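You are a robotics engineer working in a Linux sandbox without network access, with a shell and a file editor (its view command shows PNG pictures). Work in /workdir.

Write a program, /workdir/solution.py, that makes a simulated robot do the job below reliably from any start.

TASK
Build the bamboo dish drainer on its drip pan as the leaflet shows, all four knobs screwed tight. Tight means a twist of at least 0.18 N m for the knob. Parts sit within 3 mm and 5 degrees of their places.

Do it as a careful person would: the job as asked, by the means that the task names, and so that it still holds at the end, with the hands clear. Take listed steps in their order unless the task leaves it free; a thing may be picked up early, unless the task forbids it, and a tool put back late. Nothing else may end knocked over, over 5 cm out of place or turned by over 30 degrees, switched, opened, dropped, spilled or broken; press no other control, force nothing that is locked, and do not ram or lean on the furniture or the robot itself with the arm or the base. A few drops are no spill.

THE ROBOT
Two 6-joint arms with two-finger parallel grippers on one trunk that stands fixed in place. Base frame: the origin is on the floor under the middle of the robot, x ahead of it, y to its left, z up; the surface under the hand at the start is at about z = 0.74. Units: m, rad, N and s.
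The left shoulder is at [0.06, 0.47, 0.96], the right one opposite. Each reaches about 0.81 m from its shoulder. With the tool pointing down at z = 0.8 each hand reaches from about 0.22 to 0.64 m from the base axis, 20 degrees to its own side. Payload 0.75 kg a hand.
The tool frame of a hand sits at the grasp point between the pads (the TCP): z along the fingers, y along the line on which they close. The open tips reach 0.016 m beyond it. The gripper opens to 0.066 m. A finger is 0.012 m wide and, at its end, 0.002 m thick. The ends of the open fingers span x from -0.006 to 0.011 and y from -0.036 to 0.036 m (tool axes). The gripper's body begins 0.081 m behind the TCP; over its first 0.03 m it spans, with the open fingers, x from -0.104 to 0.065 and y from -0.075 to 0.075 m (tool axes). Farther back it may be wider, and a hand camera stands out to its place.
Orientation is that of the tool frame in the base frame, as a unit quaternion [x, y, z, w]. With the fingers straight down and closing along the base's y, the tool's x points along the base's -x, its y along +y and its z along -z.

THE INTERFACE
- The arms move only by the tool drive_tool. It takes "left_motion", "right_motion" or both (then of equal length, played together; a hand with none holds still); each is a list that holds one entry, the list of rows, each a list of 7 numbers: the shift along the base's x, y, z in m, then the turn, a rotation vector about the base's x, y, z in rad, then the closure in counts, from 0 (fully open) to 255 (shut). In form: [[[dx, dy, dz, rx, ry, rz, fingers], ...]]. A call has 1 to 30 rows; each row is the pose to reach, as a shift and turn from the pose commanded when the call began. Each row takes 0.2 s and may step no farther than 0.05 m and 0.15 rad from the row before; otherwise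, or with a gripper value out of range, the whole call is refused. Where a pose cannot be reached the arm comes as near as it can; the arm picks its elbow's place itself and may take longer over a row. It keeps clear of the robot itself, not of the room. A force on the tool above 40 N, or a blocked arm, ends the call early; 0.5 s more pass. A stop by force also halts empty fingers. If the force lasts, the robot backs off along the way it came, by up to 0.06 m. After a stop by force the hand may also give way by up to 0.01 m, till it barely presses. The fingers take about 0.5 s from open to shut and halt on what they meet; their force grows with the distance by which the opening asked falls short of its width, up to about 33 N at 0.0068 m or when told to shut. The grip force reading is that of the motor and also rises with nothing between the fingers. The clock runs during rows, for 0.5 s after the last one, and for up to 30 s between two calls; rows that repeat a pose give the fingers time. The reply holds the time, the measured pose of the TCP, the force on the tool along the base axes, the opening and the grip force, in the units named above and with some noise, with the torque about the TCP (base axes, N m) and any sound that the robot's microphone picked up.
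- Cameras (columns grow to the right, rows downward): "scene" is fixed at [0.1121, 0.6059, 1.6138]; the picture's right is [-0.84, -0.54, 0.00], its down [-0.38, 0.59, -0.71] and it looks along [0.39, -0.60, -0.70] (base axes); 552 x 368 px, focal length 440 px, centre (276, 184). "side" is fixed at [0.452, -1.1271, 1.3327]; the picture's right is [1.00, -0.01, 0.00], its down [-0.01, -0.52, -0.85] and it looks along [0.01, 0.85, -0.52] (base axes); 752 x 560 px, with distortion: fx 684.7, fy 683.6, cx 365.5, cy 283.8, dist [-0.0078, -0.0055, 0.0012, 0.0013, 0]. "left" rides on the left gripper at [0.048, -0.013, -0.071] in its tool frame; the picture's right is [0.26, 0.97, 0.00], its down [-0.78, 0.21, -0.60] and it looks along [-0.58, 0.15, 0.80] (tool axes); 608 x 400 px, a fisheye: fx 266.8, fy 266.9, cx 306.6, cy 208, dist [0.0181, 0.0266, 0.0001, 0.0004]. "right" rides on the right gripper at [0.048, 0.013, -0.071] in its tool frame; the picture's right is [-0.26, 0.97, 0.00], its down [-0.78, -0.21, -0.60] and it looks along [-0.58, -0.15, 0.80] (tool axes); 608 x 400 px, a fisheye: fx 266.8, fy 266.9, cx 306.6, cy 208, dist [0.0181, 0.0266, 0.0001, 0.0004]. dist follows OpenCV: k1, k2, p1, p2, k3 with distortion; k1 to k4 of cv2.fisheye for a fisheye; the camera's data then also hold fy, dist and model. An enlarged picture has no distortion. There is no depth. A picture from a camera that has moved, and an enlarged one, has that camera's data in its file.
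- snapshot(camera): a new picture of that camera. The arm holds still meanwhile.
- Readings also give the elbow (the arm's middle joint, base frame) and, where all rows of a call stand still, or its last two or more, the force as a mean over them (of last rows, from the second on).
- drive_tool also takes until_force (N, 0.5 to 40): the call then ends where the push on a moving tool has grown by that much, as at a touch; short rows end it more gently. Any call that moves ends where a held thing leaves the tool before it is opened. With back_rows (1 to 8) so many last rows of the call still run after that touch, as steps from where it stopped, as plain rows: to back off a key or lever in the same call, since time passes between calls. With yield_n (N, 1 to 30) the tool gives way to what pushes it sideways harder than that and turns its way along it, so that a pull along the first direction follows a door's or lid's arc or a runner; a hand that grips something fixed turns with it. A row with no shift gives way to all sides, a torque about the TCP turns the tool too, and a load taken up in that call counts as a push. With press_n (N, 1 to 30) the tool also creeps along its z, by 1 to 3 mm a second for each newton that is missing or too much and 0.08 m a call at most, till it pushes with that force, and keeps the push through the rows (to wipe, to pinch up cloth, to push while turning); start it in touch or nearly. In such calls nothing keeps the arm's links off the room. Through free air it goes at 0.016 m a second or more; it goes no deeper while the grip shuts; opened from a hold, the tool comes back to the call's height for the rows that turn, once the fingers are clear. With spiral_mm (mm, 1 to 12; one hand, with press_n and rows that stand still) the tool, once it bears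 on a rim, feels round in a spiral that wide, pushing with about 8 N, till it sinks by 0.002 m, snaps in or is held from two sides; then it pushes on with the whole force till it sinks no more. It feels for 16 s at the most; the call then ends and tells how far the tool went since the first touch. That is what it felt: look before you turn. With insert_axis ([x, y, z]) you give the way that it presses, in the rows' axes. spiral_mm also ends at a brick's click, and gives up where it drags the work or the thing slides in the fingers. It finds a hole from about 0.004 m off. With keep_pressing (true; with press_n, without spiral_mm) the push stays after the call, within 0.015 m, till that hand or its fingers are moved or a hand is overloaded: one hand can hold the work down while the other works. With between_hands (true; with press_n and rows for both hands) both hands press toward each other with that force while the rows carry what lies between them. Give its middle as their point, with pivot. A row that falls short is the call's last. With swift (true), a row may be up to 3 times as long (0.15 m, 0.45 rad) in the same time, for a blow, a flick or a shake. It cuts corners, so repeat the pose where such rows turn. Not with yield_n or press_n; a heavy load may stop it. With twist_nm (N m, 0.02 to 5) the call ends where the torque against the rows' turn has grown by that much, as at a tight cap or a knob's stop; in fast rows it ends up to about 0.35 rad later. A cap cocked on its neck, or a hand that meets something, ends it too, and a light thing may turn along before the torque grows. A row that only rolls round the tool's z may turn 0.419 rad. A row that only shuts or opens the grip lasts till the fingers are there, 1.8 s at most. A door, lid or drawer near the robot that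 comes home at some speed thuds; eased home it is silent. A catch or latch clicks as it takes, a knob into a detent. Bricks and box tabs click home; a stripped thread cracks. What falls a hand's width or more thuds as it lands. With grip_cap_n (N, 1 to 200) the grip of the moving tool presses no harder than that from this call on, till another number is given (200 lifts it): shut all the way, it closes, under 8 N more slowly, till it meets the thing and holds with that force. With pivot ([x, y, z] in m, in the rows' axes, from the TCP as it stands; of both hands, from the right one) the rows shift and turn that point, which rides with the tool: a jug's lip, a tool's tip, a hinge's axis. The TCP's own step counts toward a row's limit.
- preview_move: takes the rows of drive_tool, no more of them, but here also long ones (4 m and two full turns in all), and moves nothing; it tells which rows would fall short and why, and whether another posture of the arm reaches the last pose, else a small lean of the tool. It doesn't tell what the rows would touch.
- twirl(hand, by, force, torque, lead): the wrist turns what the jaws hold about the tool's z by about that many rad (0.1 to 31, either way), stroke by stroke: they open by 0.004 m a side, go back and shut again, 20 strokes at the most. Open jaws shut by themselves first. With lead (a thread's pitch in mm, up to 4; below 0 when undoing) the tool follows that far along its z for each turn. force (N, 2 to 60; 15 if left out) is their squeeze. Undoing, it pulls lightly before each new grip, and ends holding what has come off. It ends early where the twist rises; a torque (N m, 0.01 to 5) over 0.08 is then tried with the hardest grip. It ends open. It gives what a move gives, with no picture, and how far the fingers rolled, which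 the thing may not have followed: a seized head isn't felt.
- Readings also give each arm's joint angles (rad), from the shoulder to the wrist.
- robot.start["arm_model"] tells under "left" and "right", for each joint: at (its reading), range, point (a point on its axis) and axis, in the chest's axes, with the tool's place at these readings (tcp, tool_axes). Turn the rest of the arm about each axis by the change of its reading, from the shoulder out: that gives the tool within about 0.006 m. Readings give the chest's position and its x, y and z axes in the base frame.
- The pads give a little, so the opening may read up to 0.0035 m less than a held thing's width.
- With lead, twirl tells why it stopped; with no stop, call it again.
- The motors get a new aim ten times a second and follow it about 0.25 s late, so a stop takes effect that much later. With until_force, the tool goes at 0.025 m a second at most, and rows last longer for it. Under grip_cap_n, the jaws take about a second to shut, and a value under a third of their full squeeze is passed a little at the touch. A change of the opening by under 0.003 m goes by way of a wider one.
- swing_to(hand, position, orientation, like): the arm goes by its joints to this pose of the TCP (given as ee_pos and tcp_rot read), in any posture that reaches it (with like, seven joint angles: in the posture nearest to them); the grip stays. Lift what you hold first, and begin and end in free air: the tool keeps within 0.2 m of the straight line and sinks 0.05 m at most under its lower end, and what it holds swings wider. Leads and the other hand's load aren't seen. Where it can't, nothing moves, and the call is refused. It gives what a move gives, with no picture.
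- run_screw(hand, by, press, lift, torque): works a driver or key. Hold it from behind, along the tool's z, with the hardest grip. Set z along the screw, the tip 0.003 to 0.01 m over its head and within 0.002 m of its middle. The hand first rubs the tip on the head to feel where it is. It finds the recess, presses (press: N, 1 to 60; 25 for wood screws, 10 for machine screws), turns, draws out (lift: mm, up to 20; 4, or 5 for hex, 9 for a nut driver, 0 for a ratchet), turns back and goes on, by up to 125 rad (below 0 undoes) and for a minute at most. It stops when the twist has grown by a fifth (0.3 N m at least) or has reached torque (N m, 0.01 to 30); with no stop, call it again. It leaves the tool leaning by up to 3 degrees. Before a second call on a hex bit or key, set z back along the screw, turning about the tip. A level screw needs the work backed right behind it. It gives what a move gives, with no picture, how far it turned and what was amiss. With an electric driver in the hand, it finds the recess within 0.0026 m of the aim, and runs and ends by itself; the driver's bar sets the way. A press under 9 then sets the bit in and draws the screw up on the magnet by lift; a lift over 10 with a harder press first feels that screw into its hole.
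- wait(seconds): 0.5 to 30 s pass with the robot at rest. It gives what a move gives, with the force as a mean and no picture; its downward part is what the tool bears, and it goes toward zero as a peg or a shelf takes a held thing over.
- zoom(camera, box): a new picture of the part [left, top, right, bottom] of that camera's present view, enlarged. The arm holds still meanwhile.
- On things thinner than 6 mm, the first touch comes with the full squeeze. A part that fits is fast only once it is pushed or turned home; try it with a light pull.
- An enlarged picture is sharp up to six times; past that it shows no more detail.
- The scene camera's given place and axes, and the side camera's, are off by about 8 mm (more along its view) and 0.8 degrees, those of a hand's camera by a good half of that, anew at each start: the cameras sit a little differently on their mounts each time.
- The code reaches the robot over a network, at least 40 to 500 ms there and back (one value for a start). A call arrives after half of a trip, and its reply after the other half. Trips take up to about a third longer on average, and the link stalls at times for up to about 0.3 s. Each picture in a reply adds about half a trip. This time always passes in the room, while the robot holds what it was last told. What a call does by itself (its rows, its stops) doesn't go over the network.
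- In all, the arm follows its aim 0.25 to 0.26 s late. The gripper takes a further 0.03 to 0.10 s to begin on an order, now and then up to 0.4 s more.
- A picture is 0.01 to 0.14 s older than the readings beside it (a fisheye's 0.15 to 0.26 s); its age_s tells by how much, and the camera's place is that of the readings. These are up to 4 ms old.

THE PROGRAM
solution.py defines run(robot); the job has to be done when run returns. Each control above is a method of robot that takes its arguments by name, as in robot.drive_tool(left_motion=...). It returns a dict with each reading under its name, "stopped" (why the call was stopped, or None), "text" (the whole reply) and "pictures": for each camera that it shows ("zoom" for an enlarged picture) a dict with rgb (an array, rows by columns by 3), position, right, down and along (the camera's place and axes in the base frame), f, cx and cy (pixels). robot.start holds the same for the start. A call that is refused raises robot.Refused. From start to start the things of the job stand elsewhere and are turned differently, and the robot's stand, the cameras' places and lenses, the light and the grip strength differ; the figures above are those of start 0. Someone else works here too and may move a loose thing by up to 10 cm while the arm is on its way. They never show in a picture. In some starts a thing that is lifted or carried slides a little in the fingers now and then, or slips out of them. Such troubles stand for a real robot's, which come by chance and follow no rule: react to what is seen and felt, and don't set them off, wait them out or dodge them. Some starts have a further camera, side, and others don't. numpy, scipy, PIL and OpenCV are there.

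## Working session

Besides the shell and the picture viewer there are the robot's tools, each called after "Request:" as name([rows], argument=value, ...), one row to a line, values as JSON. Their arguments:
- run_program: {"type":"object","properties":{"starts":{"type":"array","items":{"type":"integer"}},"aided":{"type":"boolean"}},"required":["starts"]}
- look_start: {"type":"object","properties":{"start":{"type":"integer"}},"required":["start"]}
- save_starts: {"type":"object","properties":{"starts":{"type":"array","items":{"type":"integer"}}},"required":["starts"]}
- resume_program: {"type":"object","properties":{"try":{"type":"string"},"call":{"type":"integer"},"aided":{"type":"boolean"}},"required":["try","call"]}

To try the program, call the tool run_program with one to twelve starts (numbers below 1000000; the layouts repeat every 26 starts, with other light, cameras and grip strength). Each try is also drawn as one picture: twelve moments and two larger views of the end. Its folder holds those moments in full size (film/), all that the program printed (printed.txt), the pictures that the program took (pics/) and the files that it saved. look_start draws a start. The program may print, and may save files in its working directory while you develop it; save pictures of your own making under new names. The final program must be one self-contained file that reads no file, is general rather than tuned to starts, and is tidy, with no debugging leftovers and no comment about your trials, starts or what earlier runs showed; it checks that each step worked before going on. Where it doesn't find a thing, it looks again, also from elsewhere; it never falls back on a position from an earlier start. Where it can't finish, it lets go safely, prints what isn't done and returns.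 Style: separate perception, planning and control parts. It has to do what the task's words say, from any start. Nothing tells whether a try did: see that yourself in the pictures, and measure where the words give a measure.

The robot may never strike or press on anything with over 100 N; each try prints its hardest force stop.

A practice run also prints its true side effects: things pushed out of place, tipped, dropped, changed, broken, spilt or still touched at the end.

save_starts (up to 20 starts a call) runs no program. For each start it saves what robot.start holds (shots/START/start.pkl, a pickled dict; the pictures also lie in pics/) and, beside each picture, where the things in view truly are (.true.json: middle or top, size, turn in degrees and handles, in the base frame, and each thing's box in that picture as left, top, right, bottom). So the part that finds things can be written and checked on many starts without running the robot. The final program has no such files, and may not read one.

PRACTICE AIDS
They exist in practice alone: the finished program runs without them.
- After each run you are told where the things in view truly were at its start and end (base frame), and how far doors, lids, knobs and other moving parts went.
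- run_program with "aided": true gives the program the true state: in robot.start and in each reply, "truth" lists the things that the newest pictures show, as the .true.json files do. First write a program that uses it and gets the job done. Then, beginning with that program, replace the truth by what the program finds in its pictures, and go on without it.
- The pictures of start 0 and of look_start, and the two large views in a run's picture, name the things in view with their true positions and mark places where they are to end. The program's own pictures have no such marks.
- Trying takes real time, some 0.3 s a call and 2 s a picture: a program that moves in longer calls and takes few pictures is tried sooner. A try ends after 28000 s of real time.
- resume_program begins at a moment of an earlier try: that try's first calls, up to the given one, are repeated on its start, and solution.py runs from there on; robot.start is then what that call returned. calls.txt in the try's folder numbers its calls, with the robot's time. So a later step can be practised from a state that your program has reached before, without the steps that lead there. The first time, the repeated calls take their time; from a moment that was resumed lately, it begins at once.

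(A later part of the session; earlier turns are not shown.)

```bash
cd /workdir && cat src/f_grasps.py; cat dev/sim.py dev/exp.py dev/harness.py dev/tools.py; cat solution.py
```

```text
# ======================================================================================
# Planning: grasps
# ======================================================================================

OPENING = 0.012
APPROACH = 0.045


def grasps_at(point, facing, depth, width, tilts, cost=0.0):
    """(tool pose, width, cost) of grasps about a point, given in millimetres.

    Untilted, they come down the z axis of facing and close along its y axis; the tips reach depth below the point.
    """
    result = []
    for tilt, flip in itertools.product(np.radians(tilts), (0, np.pi)):
        beyond = np.clip((depth - 4.5 * abs(np.sin(tilt))) / max(np.cos(tilt), 0.1), 0, depth) * MM
        tool = (shift(np.array(point) * MM) @ facing @ turn(Y, np.pi + tilt) @ turn(Z, flip)
                @ shift([-FINGER_MIDDLE * bool(tilt), 0, beyond - FINGER_TIP]))
        result.append((tool, width * MM, cost + tilt ** 2))
    return result


class Grasps:
    """Ways to hold a part: for each, the tool's poses in the part's frame, one for each of the part's spins."""

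    def __init__(self, spins, grasps):
        tools, self.widths, self.costs = map(np.array, zip(*grasps))
        self.tools = spins @ tools[:, None]

    @cached_property
    def balls(self):
        return np.concatenate([transform(tools, hand_balls(width + OPENING)[0])
                               for tools, width in zip(self.tools, self.widths)])

    @cached_property
    def mutual_room(self):
        return self.leave_room(self)

    def leave_room(self, others):
        """Which of these grasps leave room for which of the others, by a second hand."""
        radii = hand_balls(0)[1]
        free = np.ones((len(self.balls), len(others.balls)), bool)
        for a, b in itertools.product(range(len(radii)), repeat=2):
            free &= cdist(self.balls[:, a], others.balls[:, b]) > 1.3 * (radii[a] + radii[b])
        return free


def bar_grasps(width, height):
    result = []
    for x, quarter in itertools.product(range(0, 91, 30), range(4)):
        across, down = (height, width) if quarter % 2 else (width, height)
        result += grasps_at((x, 0, height / 2), turn(X, quarter * np.pi / 2), down / 2 - 2.5, across,
                            range(-36, 37, 12), (x / 80) ** 2)
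    return result


def peg_grasps(height):
    return (grasps_at((0, 0, height - 22), np.eye(4), 8, 13, (0, 15, 30))
            + grasps_at((0, 0, height - 22), np.eye(4), 4.6, 13, (45, 55, 65, 90))
            + grasps_at((0, 0, 22), np.eye(4), 4.6, 13, (90, 120), 0.5))


def knob_grasps():
    return (grasps_at((0, 0, 8), np.eye(4), 5, 27.8, (0, 18, 36))
            + grasps_at((0, 0, 7), turn(X, np.pi), 5, 27.8, (0, 18, 36)))


GRASPS = {kind: Grasps(kind.spins, grasps) for kind, grasps in (
    (FRAME, grasps_at((SOCKET_Y, 0, 70), turn(Z, np.pi / 2), 8, 20, (-60, -52, -45, 45, 52, 60))),
    (SLAT, bar_grasps(12, 16)), (LONG_RAIL, bar_grasps(22, 14)), (SHORT_RAIL, bar_grasps(22, 14)),
    (KNOB, knob_grasps()), (LONG_PEG, peg_grasps(113)), (SHORT_PEG, peg_grasps(78)))}


def hand_is_clear(relief, tools, width, allowance=0.0):
    points = hand_cloud(width + OPENING)
    wide = (points[:, 2] < -0.06).astype(int)
    return np.concatenate([relief.clearance(transform(some, points), wide)
                           for some in np.array_split(tools, len(tools) // 500 + 1)]) > -allowance


def strain(linkage, tools, allowance=0.0):
    """A cost for working at these tool poses, which grows near the joints' limits and is infinite out of reach."""
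    costs = np.full(tools.shape[:-2], np.inf)
    near = length(tools[..., :3, 3] - WRIST_TO_TOOL * tools[..., :3, 2] - linkage.shoulder) < 0.61
    near &= tools[..., 2, 2] < 0.1
    slack = np.minimum(linkage.slack(tools[near]), linkage.slack(shift(APPROACH * Z) @ tools[near]))
    costs[near] = np.where(slack > -allowance, 0.6 * np.exp(-np.maximum(slack, 0) / 0.12), np.inf)
    return costs


def grasp_costs(linkage, relief, frames, grasps, lenient=False):
    """The cost of each grasp and spin on a part in each of the poses, infinite where it can't be made."""
    tools = frames[:, None, None] @ grasps.tools
    costs = strain(linkage, tools, 0.045 * lenient)
    for width in np.unique(grasps.widths):
        chosen = np.isfinite(costs) & (grasps.widths == width)[:, None]
        costs[chosen] += np.where(hand_is_clear(relief, tools[chosen], width, 0.0025 * lenient), 0, np.inf)
    return costs + grasps.costs[:, None] / 2


def unfit_to_seat(kind, grasps):
    """A knob can only be screwed on by a hand that holds it along its axis."""
    tools = grasps.tools[:, 0]
    askew = (tools[:, 2, 2] > -0.995) | (length(tools[:, :2, 3] + 0.01 * tools[:, :2, 2]) > 0.003)
    return np.where(askew & (kind is KNOB), np.inf, 0)[:, None]


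def least(costs):
    """The least of an array of costs, and its index."""
    return (costs.min(), np.unravel_index(costs.argmin(), costs.shape)) if costs.size else (np.inf, None)


# ======================================================================================
# Planning: how a part gets to its goal
# ======================================================================================

REGRASP_COST, HANDOVER_COST, SLIDE_COST, CLEARING_COST = 2.0, 2.0, 2.5, 2.5


@dataclass
class Hold:
    """A hand's grasp: the tool's pose in the part's frame, and the width between the fingers."""
    linkage: Linkage
    tool: np.ndarray
    width: float


@dataclass
class Leg:
    """Where a held part is carried next: to one of the goals, to the other hand's hold, or else onto the table."""
    cost: float
    frame: np.ndarray = None
    goal: int = None
    taker: Hold = None


def on_table(scene, points, margin):
    low, high = scene.table
    return ((points[..., :2] > low + margin) & (points[..., :2] < high - (0, margin))).all((-1, -2))


def table_spots(scene, relief, kind, count=160):
    """Poses in which a part can be put aside."""
    if kind in PEGS:
        taken = np.array([part.local[:2, 3] for part in scene.parts if part.parent is scene.block] + [(1, 1)])
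        return np.reshape([scene.block.pose() @ local for _, local in PEGS_IN_BLOCK
                           if scene.block.located and length(taken - local[:2, 3]).min() > 0.01], (-1, 4, 4))
    x, y, yaw = np.random.default_rng(0).uniform((*scene.table[0], 0), (*scene.table[1], 2 * np.pi), (6000, 3)).T
    frames = flat_pose(x, y, yaw) @ kind.rests[0]
    frames = frames[on_table(scene, transform(frames, kind.bounds), 0.035)]
    points = transform(frames, kind.cloud[::2]) * (1, 1, 0) + (TABLE + 0.007) * Z
    return frames[relief.clearance(points, 1) > 0][:count]


def meeting_poses(scene, kind):
    """Poses above the table, midway between the arms, in which a part can change hands."""
    cube = pose(Rotation.create_group("O").as_matrix())
    turns = np.concatenate([turn(axis, np.pi / 4) @ cube for axis in (0 * X, X, Y, Z)]) @ shift(-kind.middle)
    x = max(scene.table[0, 0] + 0.09, 0.38)
    return np.concatenate([shift([x, 0, TABLE + height]) @ turns for height in (0.17, 0.28)])


class Router:
    """Finds the cheapest way of a part to one of its goal poses: in one grasp, or regrasped on the table or in the air."""

    def __init__(self, scene, part, goals, fees, seating):
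        self.scene, self.part, self.goals, self.seating = scene, part, goals, seating
        self.fees = np.reshape(fees, (-1, 1, 1))
        self.grasps = GRASPS[part.kind]
        self.relief = Relief(scene.solids([part]) + scene.fixtures)
        self.to_go = {linkage: self.goal_costs(linkage, self.grasps).min((0, 2), initial=np.inf)
                      for linkage in scene.linkages}
        self.spots = self.meetings = self.from_spots = self.from_meetings = None

    def goal_costs(self, linkage, grasps, lenient=False):
        costs = grasp_costs(linkage, self.relief, self.goals, grasps, lenient) + self.fees
        return costs + unfit_to_seat(self.part.kind, grasps) if self.seating else costs

    def allow_regrasps(self):
        self.spots = table_spots(self.scene, self.relief, self.part.kind)
        self.meetings = meeting_poses(self.scene, self.part.kind)
        hands = self.scene.linkages
        at_spots, at_meetings = ({hand: grasp_costs(hand, self.relief, frames, self.grasps) for hand in hands}
                                 for frames in (self.spots, self.meetings))
        for _ in range(3):
            self.from_spots = REGRASP_COST + np.min(
                [(at_spots[hand].min(2) + self.to_go[hand]).min(1) for hand in hands], 0)
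            self.from_meetings = {hand: at_meetings[hand] + self.to_go[hand][:, None] + HANDOVER_COST
                                  + self.meetings[:, 2, 3, None, None] - TABLE for hand in hands}
            for hand in hands:
                by_table = (at_spots[hand].min(2) + self.from_spots[:, None]).min(0, initial=np.inf)
                by_air = (at_meetings[hand] + self.takeovers(hand, self.grasps, self.grasps.mutual_room)).min((0, 2))
                self.to_go[hand] = np.min([self.to_go[hand], by_table, by_air], 0)

    def takeovers(self, giver, grasps, room):
        """For each meeting and grasp of the giver, the least cost from there on for the other hand."""
        onward = self.from_meetings[self.scene.other(giver)].reshape(len(self.meetings), -1)
        costs = [np.where(room[:, np.isfinite(row)], row[np.isfinite(row)], np.inf).min(1, initial=np.inf)
                 for row in onward]
        return np.reshape(costs, (-1, *grasps.tools.shape[:2]))

    def pick(self):
        """The cost of the whole way, and the hold with which it begins."""
        best = np.inf, None
        for linkage in self.scene.linkages:
            costs = grasp_costs(linkage, self.relief, self.part.pose()[None], self.grasps)[0]
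            cost, index = least(costs + self.to_go[linkage][:, None])
            if cost < best[0]:
                best = cost, Hold(linkage, self.grasps.tools[index], self.grasps.widths[index[0]])
        return best

    def leg(self):
        """The next leg for the part as it now sits in the hand."""
        hand, spins = self.part.parent, self.part.kind.spins
        held = Grasps(spins, [(inverse(self.part.local), hand.gap + 0.0015, 0)])
        cost, index = least(self.goal_costs(hand, held, True))
        if np.isfinite(cost):
            return Leg(cost, self.goals[index[0]] @ spins[index[2]], goal=index[0])
        if self.spots is None:
            self.allow_regrasps()
        best = Leg(np.inf)
        cost, index = least(grasp_costs(hand, self.relief, self.spots, held, True) + self.from_spots[:, None, None])
        if cost < best.cost:
            best = Leg(cost, self.spots[index[0]] @ spins[index[2]])
        room, taker = held.leave_room(self.grasps), self.scene.other(hand)
        cost, index = least(grasp_costs(hand, self.relief, self.meetings, held, True) + self.takeovers(hand, held, room))
        if cost < best.cost:
            onward = self.from_meetings[taker][index[0]]
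            _, grasp = least(np.where(room[index[2]].reshape(onward.shape), onward, np.inf))
            best = Leg(cost, self.meetings[index[0]] @ spins[index[2]],
                       taker=Hold(taker, self.grasps.tools[grasp], self.grasps.widths[grasp[0]]))
        return best


def seating_router(scene, part, seats):
    """Goals of the wrong kind cost infinitely much."""
    goals = scene.pan.pose() @ np.array([seat.local for seat in seats])
    return Router(scene, part, goals, [0 if seat.kind is part.kind else np.inf for seat in seats], True)


def clearing_router(scene, part, sweep):
    """Routes a part out of the pan's way, and if it can out of the strip in which the pan is likely to move later."""
    tray = Solid(box((-165, 165), (-135, 135), (0, 2)), "steel")
    relief = Relief(scene.solids([part]) + scene.fixtures + [(tray, frame) for frame in sweep])
    goals = table_spots(scene, relief, part.kind, 300)
    points = transform(goals, part.kind.cloud[::4])
    in_strip = ((points[..., 0] < scene.table[0, 0] + 0.27) & (points[..., 1] < 0.3)
                & (points[..., 1] > scene.block.middle()[1])).any(1)
    return Router(scene, part, goals, in_strip + length(goals[:, :3, 3] - part.middle()), False)


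def best_pick(routers):
    """Of several parts' routers the one with the cheapest way, with its first hold; None where there is no way."""
    for regrasping in (False, True):
        ranked = []
        for router in routers:
            if regrasping:
                router.allow_regrasps()
            ranked.append((*router.pick(), router))
            if regrasping and ranked[-1][0] < 2 * HANDOVER_COST:
                break
        cost, hold, router = min(ranked, key=lambda item: item[0], default=(np.inf, None, None))
        if np.isfinite(cost):
            return router, hold
    return None


# ======================================================================================
# Planning: where the pan should stand
# ======================================================================================

@dataclass
class Slide:
    """A move of the pan over the table: the hold on it, its poses on the way, and the parts in that way."""
    hold: Hold
    sweep: np.ndarray
    blockers: list


def pan_grasps(scene):
    """Ways to hold the pan by the topmost of what stands on it."""
    built = [part for part in scene.parts if part.seat]
    grasps = []
    for y in SIDES:
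        if any(part.kind in RAILS and part.local[1, 3] * y > 0 for part in built):
            for x in range(-80, 81, 40):
                grasps += grasps_at((x, y, DECK - 7), np.eye(4), 7, 22, range(-45, 46, 15))
            continue
        for x, facing in itertools.product(ENDS, KNOB.spins):
            if any(part.kind is FRAME and part.local[0, 3] * x > 0 for part in built):
                grasps += grasps_at((x, y, PAN_FLOOR + 74), facing, 8, 20, (0, 20, 40))
            else:
                grasps += grasps_at((x, y, 21), facing, 6, 30, (0, 20, 36))
    return Grasps(np.eye(4)[None], grasps)


def clear_on_pan(scene, local, grasps):
    """The tool's poses in the pan's frame for the grasps on a part there, and which of them have room."""
    relief = Relief([(solid, part.pose()) for part in scene.group(scene.pan) for solid in part.kind.solids])
    tools = local @ grasps.tools
    return tools, np.array([hand_is_clear(relief, scene.pan.pose() @ spins, width)
                            for spins, width in zip(tools, grasps.widths)])


def work_costs(scene, stations, seats, parts):
    """Roughly what it costs to fill each of the seats with the pan at each of the stations."""
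    result = np.full((len(seats), len(stations)), np.inf)
    for linkage, kind in itertools.product(scene.linkages, {seat.kind for seat in seats}):
        grasps = GRASPS[kind]
        fetching = np.full(len(grasps.costs), HANDOVER_COST + 0.8)
        for part in (part for part in parts if part.kind is kind):
            relief = Relief(scene.solids([part]))
            fetching = np.minimum(fetching, grasp_costs(linkage, relief, part.pose()[None], grasps)[0].min(1))
        base = (fetching + grasps.costs / 2)[:, None] + unfit_to_seat(kind, grasps) + np.zeros(len(kind.spins))
        for row, seat in zip(result, seats):
            if seat.kind is kind:
                tools, clear = clear_on_pan(scene, seat.local, grasps)
                clear &= np.isfinite(base) & (tools[..., 2, 2] < -0.3)
                costs = strain(linkage, stations[:, None] @ tools[clear], -0.04) + base[clear]
                np.minimum(row, costs.min(1, initial=np.inf), out=row)
    return result


def touches_pan(frames, part, margin):
    """For a stack of the pan's poses, whether it comes within the margin of the part."""
    points = transform(inverse(frames), transform(part.pose(), part.kind.cloud[::3]))
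    return (abs(points[..., :2]) < PAN.high[:2] + margin).all(-1).any(-1)


def plan_slide(scene, seats, parts, home_yaw, forced):
    """The slide that makes filling the seats cheapest, or None where the pan had better stay or can't be moved."""
    here = scene.pan.pose()
    start = np.array([*here[:2, 3], home_yaw + wrap(heading(here) - home_yaw)])
    stations = []
    for yaw in home_yaw + np.radians((-20, -10, 0, 10, 20)):
        nearest = scene.table[0, 0] + 0.006 - transform(turn(Z, yaw), PAN.corners)[:, 0].min()
        stations += itertools.product(np.arange(nearest, start[0] + 0.03, 0.03), np.arange(-0.36, 0.37, 0.03), [yaw])
    stations = np.array([start] + stations)
    sweeps = flat_pose(*np.linspace(start, stations, 9).T)
    usable = on_table(scene, transform(sweeps[:, -1], PAN.corners), 0)
    usable &= ~touches_pan(sweeps[:, 2:], scene.block, 0.02).any(1)
    usable[0] = True
    sweeps, moves = sweeps[usable], stations[usable] - start

    loose = [part for part in scene.located() if part.parent is None and part.kind in GRASPS]
    blocked = np.reshape([touches_pan(sweeps[:, 1:], part, 0.006).any(1) | touches_pan(sweeps[:, -1], part, 0.015)
                          for part in loose], (-1, len(sweeps)))
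    grasps = pan_grasps(scene)
    tools, clear = clear_on_pan(scene, np.eye(4), grasps)
    tools, widths, fees = tools[clear], grasps.widths[clear[:, 0]], grasps.costs[clear[:, 0]]
    levers = (here @ tools)[:, :2, 3] - start[:2]
    fees = fees + 5 * abs(unit(moves[:, :2]) @ (levers[:, ::-1] * (1, -1)).T)
    holding = np.stack([strain(linkage, sweeps[:, ::4, None] @ tools).max(1) + fees for linkage in scene.linkages], 1)
    moving = SLIDE_COST + holding.min((1, 2)) + CLEARING_COST * blocked.sum(0) + abs(moves) @ (0, 2, 2)
    moving[0] = np.inf if forced else 0
    work = work_costs(scene, sweeps[:, -1], seats, parts)
    total = moving + np.minimum(work, SLIDE_COST + HANDOVER_COST).sum(0) + 20 * moves[:, 0]
    cost, (station,) = least(np.where(np.isfinite(work).any(0), total, np.inf))
    if station == 0 or np.isinf(cost):
        return None
    _, (hand, grasp) = least(holding[station])
    return Slide(Hold(scene.linkages[hand], tools[grasp], widths[grasp]), sweeps[station],
                 [part for part, row in zip(loose, blocked) if row[station]])
"""Kinematic dry run of the planner on survey data or on layouts from the truth files."""
from tools import *
def from_survey(n):
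    s,V,tr=load_survey('/workdir/runs/010_start%s'%n);f='/workdir/runs/010_start%s/scene2.pkl'%n
    if not os.path.exists(f):
        calibrate(s,V);map_surroundings(s,V);pickle.dump(([l.errors for l in s.linkages],[p.local for p in s.parts],s.table,[(x.corners/MM,x.material,F) for x,F in s.fixtures]),open(f,'wb'))
    E,P,s.table,fx=pickle.load(open(f,'rb'));s.fixtures=[(Solid(c,m),F) for c,m,F in fx]
    for l,e in zip(s.linkages,E): l.errors=e
    for p,l in zip(s.parts,P): p.local=l
    if s.pan.pose()[:2,1]@(1,-.3)<0: s.pan.local=s.pan.local@turn(Z,np.pi)
    return s
def xy(F): return '(%.2f,%.2f,%d)'%(F[0,3],F[1,3],np.degrees(heading(F)))
def gd(T): return '%d/%d'%(abs(T[0,3]+.012*T[0,2])*1e3,np.degrees(np.arccos(min(1,-T[2,2]))).round())
def carry(s,router,hold,seats,log):
    p=router.part;txt=p.kind.name.split()[0][:5]
    for _ in range(5):
        p.parent=hold.linkage;p.local=inverse(hold.tool);hold.linkage.gap=hold.width-.0015;txt+=':'+hold.linkage.name[0].upper()+gd(hold.tool)
        leg=router.leg();assert leg.frame is not None
        if not leg.taker: break
        hold=leg.taker
    if leg.goal is not None and seats: p.parent=s.pan;p.local=inverse(s.pan.pose())@leg.frame;p.seat=seats[leg.goal]
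    else: p.parent=None;p.local=leg.frame;txt+='>'+xy(leg.frame)
    log.append(txt)
def dry(s):
    log=['pan'+xy(s.pan.pose()),'table',str(s.table.round(2).ravel())];yaw=heading(s.pan.pose())
    for stage in LEAFLET:
        fresh=True
        for it in range(25):
            seats=[x for x in stage if not any(p.seat is x for p in s.parts)]
            if not seats: break
            parts=[p for p in s.parts if not p.seat and any(x.kind is p.kind for x in seats)]
            plan=None if fresh else best_pick([seating_router(s,p,seats) for p in parts])
            if plan: carry(s,*plan,seats,log);continue
            sl=plan_slide(s,seats,parts,yaw,not fresh)
            if sl is None and not fresh: return log+['STUCK']
            fresh=False
            if sl:
                for b in sl.blockers:
                    plan=best_pick([clearing_router(s,b,sl.sweep)])
                    if not plan: return log+['CANNOT CLEAR '+str(b)]
                    carry(s,*plan,None,log)
                s.pan.local=sl.sweep[-1];log.append('SLIDE:'+sl.hold.linkage.name[0].upper()+xy(sl.sweep[-1]))
        else: return log+['LOOP']
    return log
if __name__=='__main__':
    for n in sys.argv[1:]:
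        s=from_survey(n);t=time.time();print(n,' '.join(dry(s)),'t %.0f'%(time.time()-t),flush=True)
from harness import *
def begin(robot):
    w=Workshop(robot);V=w.survey();print('calibrated',calibrate(w.scene,V),[str(p) for p in w.scene.parts if not p.located]);save(w,'survey');return w
def seat(x,y,z,yaw=0): return shift(np.array([x,y,z])*MM)@turn(Z,yaw)
def choose(w,arm,part,goal,G=None,spins=(0,np.pi)):
    G=G or GRASPS[part.kind];T=np.array([g.tool for g in G]);sp=w.space(arm,[part]);best=[]
    def ok(P): return (arm.linkage.slack(P@T)>0)&(arm.linkage.slack(shift(.05*Z)@P@T)>0)&(sp.clearance(P@T,G[0].opening)>0)
    for s0 in (spins if part.kind.is_round else (0,)):
      a=ok(part.pose()@turn(Z,s0))
      for s in spins:
        for i in np.flatnonzero(a&ok(goal@turn(Z,s))): best.append((G[i].cost-.2*min(arm.linkage.slack(goal@turn(Z,s)@T[i]),.4)-.1*min(arm.linkage.slack(part.pose()@turn(Z,s0)@T[i]),.4),i,s0,s))
    c,i,s0,s=min(best);print('grasp',len(best),c,mm(T[i][:3,3]),T[i][:3,2],arm.linkage.solve(part.pose()@turn(Z,s0)@T[i]),arm.linkage.solve(goal@turn(Z,s)@T[i]))
    if s0: w.scene.put(part,part.parent,part.pose()@turn(Z,s0),np.r_[.001,.001,.0003,.005,.005,0])
    return G[i],s
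def look(w,shots,parts=None,**k):
    V=[w.picture(a,p) for a,p in shots];e=w.scene.observe(V,parts,**k);overlay();print(f'  [{H.n}] look',ev(e));return V
def bounds(p): return transform(p.pose(),p.kind.bounds)
def pick(w,arm,part,g,lift=.05):
    S=w.scene;L=arm.linkage;tool=lambda:part.pose()@g.tool
    w.travel(arm,L.solve(shift(.05*Z)@tool()));arm.grip(g.opening+.006)
    S.loosen(part,lying(.002,.01*(not part.kind.is_round)));look(w,[(arm,bounds(part))])
    arm.glide(shift(.012*Z)@tool());arm.settle(tool());arm.grip(0);print('gap',L.gap,H.reply[arm.name+'_grasp_force'])
    S.put(part,L,part.pose(),np.r_[[.002]*3,[.04]*3]);l0=part.local
    arm.glide(shift(lift*Z)@L.pose());print('lifted gap',L.gap,arm.force);look(w,[(arm,bounds(part))]);print('in hand moved',mm(difference(part.pose(),L.pose()@l0)))
def hover(w,arm,part,local,h,keys):
    S=w.scene;L=arm.linkage;o=w.rig.other(arm)
    w.travel(arm,L.solve(shift((h+.02)*Z)@S.pan.pose()@local@inverse(part.local)));eyes=[]
    for dz in (.012,.006):
        P=transform(S.pan.pose()@local,keys)+h*Z;w.go_and_see(o,P,[part]+S.group(S.pan),eyes);l0=part.local
        S.loosen(part,np.r_[[.002]*3,[.03]*3]);S.loosen(S.pan,lying(.001,.005));Q=np.vstack([bounds(part),transform(S.pan.pose()@local,part.kind.bounds)-.02*Z])
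        V=look(w,[(o,Q),(arm,Q)]);eyes.append(V[0].pose()[:3,3]);print('in hand moved',mm(difference(part.pose(),L.pose()@l0)),'doubt',mm(S.doubt(part,keys,S.pan)),'eye',eyes[-1]-P.mean(0))
        arm.glide(shift((h+dz)*Z)@S.pan.pose()@local@inverse(part.local));print('err',err(w,part,local))
def err(w,part,local): return mm(difference(part.pose(),w.scene.pan.pose()@local))
def lower(w,arm,part,local,hs):
    for h in hs:
        e=difference(shift(h*Z)@w.scene.pan.pose()@local,part.pose());arm.nudge(e[:3],part.pose()[:3,3]);print(f'  [{H.n}] to',h,'err',err(w,part,local),arm.force)
"""Dev harness: tracing, overlay pictures, state pickles for resume_program."""
from tools import *
import traceback
class H: n=0;t=0;fits=0;last=None;verbose=1;pics=1;reply=None
SKIP=('left_','right_','chest','time','left joints','right joints','truth')
def trace(tag,*a):
    if tag=='call':
        H.n+=1;c,k,r=a
        if 'time' in r: H.t=r['time'];H.reply=r
        H.truth=r.get('truth')
        ex=[l for l in r['text'].split('\n') if not l.startswith(SKIP)] if c!='zoom' else []
        if ex or r['stopped']: print(f'   [{H.n} {H.t}] {c}',r['stopped'],ex,flush=True)
    elif tag=='fit': H.last=a[0]
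    elif tag=='settle' and H.verbose>1: print(f'   [{H.n}] settle',(a[1]*1e3).round(1))
    elif tag=='follow' and H.verbose>2: print(f'   [{H.n}] follow err',((a[1]-a[0].linkage.joints)*1e3).round())
lib.TRACE=trace
def overlay(name=''):
    if H.last: montage([draw(o) for o in H.last[:4]],len(H.last[:4]),f'ov_{H.n:04d}{name}.jpg')
def save(w,name):
    r=w.rig.robot;w.rig.robot=None;pickle.dump((w,H.n),open(f'state_{name}.pkl','wb'));w.rig.robot=r;print('SAVED',name,'call',H.n,'t',H.t,flush=True)
def load(robot,path):
    w,H.n=pickle.load(open(path,'rb'));w.rig.robot=robot
    for a in w.arms: a.take_readings(robot.start)
    return w
def ev(e): return ' '.join(f'{p.kind.name.split()[-1]}:{v.points}/{v.share:.2f}' for p,v in e.items() if v.points)
def mm(v): return (np.array(v)*1e3).round(1)
import sys,os;os.environ['OMP_NUM_THREADS']='1';os.environ['OPENBLAS_NUM_THREADS']='1';sys.path[:0]=['/workdir/dev','/workdir']
import lib,pickle,json,glob,time
from lib import *
from PIL import Image
from mont import montage
np.set_printoptions(precision=3,suppress=True,linewidth=170)
def rgb(v): return np.clip(cv2.transform(v.colours,np.linalg.inv(FEATURES)),0,255).astype(np.uint8)
def draw(o,sc=1):
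    im=cv2.resize(rgb(o.view),None,fx=sc,fy=sc)
    for p,m,h in zip(o.pixels,o.matched,o.hidden):
        cv2.circle(im,tuple(np.round(((p+.5)*sc-.5)*16).astype(int)),11,(0,0,255) if h else (0,255,0) if m else (255,0,0),-1,cv2.LINE_AA,4)
    return im
def chartim(c):
    col=np.array([(90,80,70),(255,255,0),(255,0,0),(255,0,255),(255,140,0),(0,200,255),(0,255,0),(0,0,0)])
    return ((c.shares@col)*c.seen[:,None]).reshape(c.SHAPE+(3,)).astype(np.uint8)[::-1,::-1].copy()
def compare(scene,truth):
    E=[]
    for t in truth:
        c=[p for p in scene.located() if p.kind.name==t['name']]
        if c: E.append(min((p.middle()-t['centre'] for p in c),key=length))
    E=np.array(E)*1e3;return 'mean %s maxdev %.1f'%(E.mean(0).round(1),length(E-E.mean(0)).max())
def load_survey(run):
    o,tr=pickle.load(open(run+'/out.pkl','rb'));L={'right':Linkage('right',[.06,-.47,.96]),'left':Linkage('left',[.06,.47,.96])};V=[]
    for l in L.values(): l.joints=l.read_joints(pose(rotation(Y*np.pi),[.33,l.side*.5,1]))
    for (h,*_),f in zip(o,sorted(glob.glob(run+'/pics/*_zoom.png'))):
        p=json.load(open(f[:-3]+'json'));p['rgb']=np.array(Image.open(f).convert('RGB'));V.append(View(p,L[h],L['left' if h=='right' else 'right']))
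    for l in L.values():
        W=[v for v in V if v.linkage is l];c=table_colour(W)
        for v in W: v.balance(c)
    return Scene(list(L.values())),V,tr
import sys; sys.path.insert(0,'/workdir/dev')
from exp import *
def run(robot):
    H.verbose=3;w=begin(robot);S=w.scene;R,L=w.arms
    part=max((p for p in S.parts if p.kind is FRAME),key=lambda p:p.middle()[1])
    sx=np.sign(S.pan.pose()[1,0]);local=seat(sx*115,0,PAN_FLOOR,np.pi/2)
    g,s=choose(w,R,part,S.pan.pose()@local);local=local@turn(Z,s)
    pick(w,R,part,g);keys=np.array([(-.085,0,0),(.085,0,0)])
    hover(w,R,part,local,.024,keys);w.x=part,local,g;save(w,'hover')
    lower(w,R,part,local,(.028,.026,.022,.016,.008,0,-.002))
    Q=np.vstack([bounds(part)]);S.loosen(part,np.r_[[.002]*3,[.03]*3]);look(w,[(L,Q),(R,Q)]);print(err(w,part,local))
    R.grip(g.opening);S.put(part,S.pan,part.pose(),np.r_[[.003]*3,[.03]*3]);look(w,[(L,Q),(R,Q)]);print(err(w,part,local));save(w,'placed')
```

```bash
cd /workdir && ls runs/014_start2 runs/014_start2/film start0/pics | head -60; cat layouts.py; cat mont.py; cat ov.py; cat last.sh; cat build.py; cat dev/ed.py
```

```text
runs/014_start2:
calls.txt
film
film.png
ov_0037.jpg
ov_0043.jpg
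ov_0047.jpg
ov_0051.jpg
ov_0061.jpg
ov_0064.jpg
pics
printed.txt
solution.py
state_hover.pkl
state_placed.pkl
state_survey.pkl

runs/014_start2/film:
00_0s.png
01_14s.png
02_22s.png
03_33s.png
04_45s.png
05_51s.png
06_61s.png
07_77s.png
08_91s.png
09_102s.png
10_107s.png
11_115s.png

start0/pics:
000_left.json
000_left.png
000_right.json
000_right.png
000_scene.json
000_scene.png
000_side.json
000_side.png
import json,glob,sys,numpy as np,cv2
from mont import montage
def truth(i):
    T={}
    for f in glob.glob(f'shots/{i}/pics/*.true.json'):
        for t in json.load(open(f))['things']:
            T[(t['name'],tuple(t['centre']))]=t
    return list(T.values())
if __name__=='__main__':
    ims=[];ids=[int(a) for a in sys.argv[1:]]
    for i in ids:
        im=np.full((380,560,3),255,np.uint8)
        P=lambda x,y:(int(280-y*360),int(370-x*360))
        for s in (.47,-.47):
            cv2.circle(im,P(.06,s),4,(0,0,0),-1)
            for r in (.6,.7): cv2.circle(im,P(.06,s),int(r*360),(180,180,180),1)
        for t in truth(i):
            c=np.array(t['centre'][:2]);a=np.radians(t['yaw']);sz=t['size']
            l,w=(sz[2],sz[1]) if t['tilt']>45 else sz[:2]
            u=np.array([np.cos(a),np.sin(a)]);v=np.array([-u[1],u[0]])
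            pts=np.array([P(*(c+u*l/2*p+v*w/2*q)) for p,q in((1,1),(1,-1),(-1,-1),(-1,1))])
            col={'slat':(200,150,0),'four-peg rail':(255,0,0),'three-peg rail':(0,0,255)}.get(t['name'],(0,120,0))
            cv2.polylines(im,[pts],True,col,1)
            if t['name']=='end frame': cv2.line(im,P(*c),P(*(c+u*.08)),col,1)
            if t['name'] in('drip pan','end frame') : print(i,t['name'],t['centre'],t['yaw'],t['size'],end=' | ')
        print(sorted(set((t['name'],tuple(t['size'])) for t in truth(i) if t['name'] not in ('drip pan','end frame','slat','four-peg rail','three-peg rail','long peg','short peg'))))
        ims.append(im)
    montage(ims,3,'pics/m1.png',1,ids)
import sys
from PIL import Image, ImageDraw
def montage(ims, cols, out, scale=1.0, labels=None):
    ims=[Image.open(i).convert('RGB') if isinstance(i,str) else (i if isinstance(i,Image.Image) else Image.fromarray(i)) for i in ims]
    w=max(i.width for i in ims); h=max(i.height for i in ims)
    rows=(len(ims)+cols-1)//cols
    m=Image.new('RGB',(w*cols,h*rows))
    for k,i in enumerate(ims):
        m.paste(i,((k%cols)*w,(k//cols)*h))
        if labels: ImageDraw.Draw(m).text(((k%cols)*w+3,(k//cols)*h+3),str(labels[k]),fill=(0,255,255))
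    if scale!=1: m=m.resize((int(m.width*scale),int(m.height*scale)),Image.LANCZOS)
    m.save(out)
if __name__=='__main__':
    import os
    montage(sys.argv[4:],int(sys.argv[2]),sys.argv[1],float(sys.argv[3]),[os.path.basename(a) for a in sys.argv[4:]])
import sys,glob
from mont import montage
from PIL import Image
d=sys.argv[1];lo,hi=int(sys.argv[2]),int(sys.argv[3]);ims=[];lab=[]
for f in sorted(glob.glob(d+'/ov_*.jpg')):
    n=int(f.split('ov_')[1][:4])
    if lo<=n<=hi:
        im=Image.open(f)
        for k in range(im.width//608): ims.append(im.crop((k*608,0,k*608+608,608)));lab.append(n)
ims=ims[:12];montage(ims,min(len(ims),3 if len(ims)<7 else 4),'/workdir/pics/m1.png',float(sys.argv[4]) if len(sys.argv)>4 else .7,lab)
#!/bin/bash
ls -d /workdir/runs/*/ | sort | tail -${1:-1}
"""lib.py = all modules with TRACE hooks; with 'final' also solution.py without them."""
import glob,re,sys
text='\n\n'.join(open(f).read().rstrip()+'\n' for f in sorted(glob.glob('/workdir/src/*.py')))
open('/workdir/dev/lib.py','w').write(text+'\n\ndef TRACE(*a): pass\n')
if 'final' in sys.argv:
    out=re.sub(r'^ *TRACE\(.*\n','',text,flags=re.M);assert 'TRACE' not in out;compile(out,'s','exec')
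    open('/workdir/solution.py','w').write(out)
def sub(f,a,b,n=1):
    import glob
    f=glob.glob('/workdir/src/*'+f+'*.py')[0] if '/' not in f else f;s=open(f).read()
    assert s.count(a)>=1,('missing',a[:70]);assert n==0 or s.count(a)==n,('count',s.count(a),a[:70]);open(f,'w').write(s.replace(a,b))
def between(f,a,b,new):
    """replace from a up to (not including) b; b=None: to the end"""
    import glob
    f=glob.glob('/workdir/src/*'+f+'*.py')[0] if '/' not in f else f;s=open(f).read();assert s.count(a)==1,(s.count(a),a)
    i=s.index(a);j=len(s) if b is None else s.index(b,i+len(a));open(f,'w').write(s[:i]+new+s[j:])
```

View /workdir/start0/pics/000_side.png

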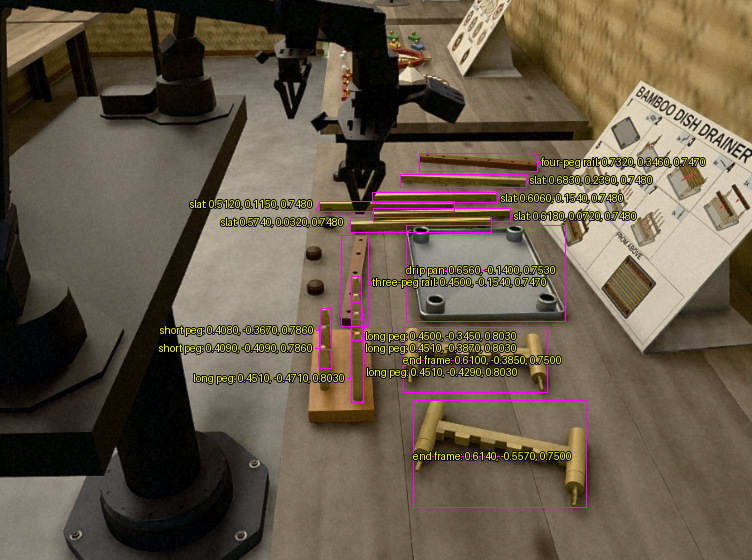

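```bash
cd /workdir && python3 layouts.py 0 1 2 3 4 5 6 7 8 9 21 22 | cut -c1-200 | sed 's/\[0.19[^]]*\]//g; s/\[0.28[^]]*\]//g'; cat dev/s1.py dev/s2.py dev/s3.py dev/plot.py
```

```text
0 drip pan [0.656, -0.14, 0.753] -90.0  | 0 end frame [0.61, -0.385, 0.75] -97.0 [0.02, 0.19, 0.113] | 0 end frame [0.614, -0.557, 0.75] -108.0 [0.02, 0.19, 0.113] | []
1 drip pan [0.582, -0.189, 0.753] -93.0  | 1 end frame [0.574, -0.437, 0.75] -86.0 [0.02, 0.19, 0.113] | 1 end frame [0.645, -0.607, 0.75] -76.0 [0.02, 0.19, 0.113] | []
2 drip pan [0.541, -0.16, 0.753] -96.0  | 2 end frame [0.554, -0.39, 0.75] -94.0 [0.02, 0.19, 0.113] | 2 end frame [0.618, -0.562, 0.75] -91.0 [0.02, 0.19, 0.113] | []
3 drip pan [0.561, -0.089, 0.753] -87.0  | 3 end frame [0.595, -0.334, 0.75] -81.0 [0.02, 0.19, 0.113] | 3 end frame [0.613, -0.491, 0.75] -86.0 [0.02, 0.19, 0.113] | []
4 drip pan [0.596, -0.213, 0.753] -91.0  | 4 end frame [0.598, -0.435, 0.75] -94.0 [0.02, 0.19, 0.113] | 4 end frame [0.598, -0.607, 0.75] -115.0 [0.02, 0.19, 0.113] | []
5 drip pan [0.582, -0.092, 0.753] 174.0  | 5 end frame [0.588, -0.308, 0.75] -92.0 [0.02, 0.19, 0.113] | 5 end frame [0.569, -0.495, 0.75] -61.0 [0.02, 0.19, 0.113] | []
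6 drip pan [0.579, -0.094, 0.753] -96.0  | 6 end frame [0.575, -0.327, 0.75] -96.0 [0.02, 0.19, 0.113] | 6 end frame [0.628, -0.517, 0.75] -60.0 [0.02, 0.19, 0.113] | []
7 drip pan [0.622, -0.098, 0.753] -93.0  | 7 end frame [0.659, -0.34, 0.75] -91.0 [0.02, 0.19, 0.113] | 7 end frame [0.676, -0.52, 0.75] -81.0 [0.02, 0.19, 0.113] | []
8 drip pan [0.597, -0.047, 0.753] -93.0  | 8 end frame [0.634, -0.296, 0.75] -90.0 [0.02, 0.19, 0.113] | 8 end frame [0.66, -0.47, 0.75] -104.0 [0.02, 0.19, 0.113] | []
9 drip pan [0.558, 0.006, 0.753] -89.0  | 9 end frame [0.6, -0.245, 0.75] -91.0 [0.02, 0.19, 0.113] | 9 end frame [0.592, -0.412, 0.75] -117.0 [0.02, 0.19, 0.113] | []
21 drip pan [0.61, -0.117, 0.753] -87.0  | 21 end frame [0.59, -0.345, 0.75] -94.0 [0.02, 0.19, 0.113] | 21 end frame [0.668, -0.521, 0.75] -113.0 [0.02, 0.19, 0.113] | []
22 drip pan [0.608, -0.167, 0.753] -90.0  | 22 end frame [0.642, -0.402, 0.75] -89.0 [0.02, 0.19, 0.113] | 22 end frame [0.69, -0.569, 0.75] -95.0 [0.02, 0.19, 0.113] | []
from tools import *
last={}
def tr_(tag,*a):
    last[tag]=a
    if tag=='calibrated': last['final']=last['fit']
    if tag=='lead' and len(sys.argv)==2: print('  ',a[0],round(float(a[1]),2),a[2][:2],np.array(a[3]))
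lib.TRACE=tr_
for n in sys.argv[1:]:
    s,V,tr=load_survey('/workdir/runs/010_start'+n);t=time.time();ok=calibrate(s,V);ev=last['calibrated'][0]
    print(n,'t %.1f'%(time.time()-t),'missing',[str(p) for p in s.parts if not p.located],compare(s,tr),'shares',' '.join('%d'%(e.share*100) for e in ev.values()))
    pickle.dump(s.save(),open('/workdir/runs/010_start%s/scene.pkl'%n,'wb'))
if len(sys.argv)==2:
    for l in s.linkages: print((l.errors*1e3).round(1));print((np.sqrt(np.diag(s.covariance))[l.slots]*1e3).round(1))
    montage([draw(o) for o in last['final'][0]][:6],3,'/workdir/pics/m1.png');Image.fromarray(chartim(Chart(V))).save('/workdir/pics/m2.png')
from tools import *
ims=[]
for n in sys.argv[1:]:
    s,V,tr=load_survey('/workdir/runs/010_start'+n);s.restore(pickle.load(open('/workdir/runs/010_start%s/scene.pkl'%n,'rb')));ims.append(chartim(Chart(V,height=0.004)))
montage(ims,3,'/workdir/pics/m2.png',.6,sys.argv[1:])
from tools import *
def ld(n):
    s,V,tr=load_survey('/workdir/runs/010_start'+n);s.restore(pickle.load(open('/workdir/runs/010_start%s/scene.pkl'%n,'rb')))
    for p in s.parts[-7:]: p.parent=s.block
    return s,V
s,V=ld('0');c=Chart(V,s.solids());print([(a,b[:2,3]) for a,b in c.candidates(FRAME,FRAME.rests[0],('bamboo',),4,.3)])
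last={};lib.TRACE=lambda t,*a:last.__setitem__(t,a)
S=[ld(n) for n in '368']
for r,h,r2,h2 in((14,16,12,19),(14,14,12,17),(14,13,12,16),(13.5,13,11.5,16),(14,12,12,15),(14,13,12,17),(13,13,11,16)):
    KNOB.solids=[Solid(lathe([(r,0),(r,h),(r2,h2)]),'knob')];R=[]
    for s,V in S:
        sv=s.save();K=[p for p in s.located() if p.kind is KNOB]
        for p in K: s.loosen(p,lying(.003,0))
        s.fit(V,K,(8,6))
        for o in last['fit'][0]:
            off,w=o.residuals(o.noise()*6);R+=list((off*o.depth/o.view.focal*1e3)[w>.1])
        s.restore(sv)
    print(r,h,r2,h2,np.median(R).round(2),np.median(abs(R-np.median(R))).round(2))
import numpy as np,cv2
COL=[(220,0,0),(0,0,220),(0,150,0),(200,120,0),(150,0,150),(0,150,150)]
def plot(series,title='',w=270,h=220,line=True):
    im=np.full((h,w,3),255,np.uint8);X=np.concatenate([s[0] for s in series]);Y=np.concatenate([s[1] for s in series])
    x0,x1,y0,y1=X.min(),X.max()+1e-12,Y.min(),Y.max()+1e-12
    P=lambda x,y:(int(10+(x-x0)/(x1-x0)*(w-20)),int(h-15-(y-y0)/(y1-y0)*(h-35)))
    cv2.line(im,P(x0,0),P(x1,0),(190,)*3);cv2.line(im,P(0,y0),P(0,y1),(190,)*3)
    for k,(x,y) in enumerate(series):
        pts=[P(a,b) for a,b in zip(x,y)]
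        if line: cv2.polylines(im,[np.array(pts)],False,COL[k%6])
        for p in pts: cv2.circle(im,p,2,COL[k%6],-1)
    cv2.putText(im,f'{title} y {y0:.3g}..{y1:.3g}',(3,12),0,.4,(0,0,0));cv2.putText(im,f'x {x0:.3g}..{x1:.3g}',(3,h-3),0,.4,(0,0,0));cv2.rectangle(im,(0,0),(w-1,h-1),(0,0,0));return im
```

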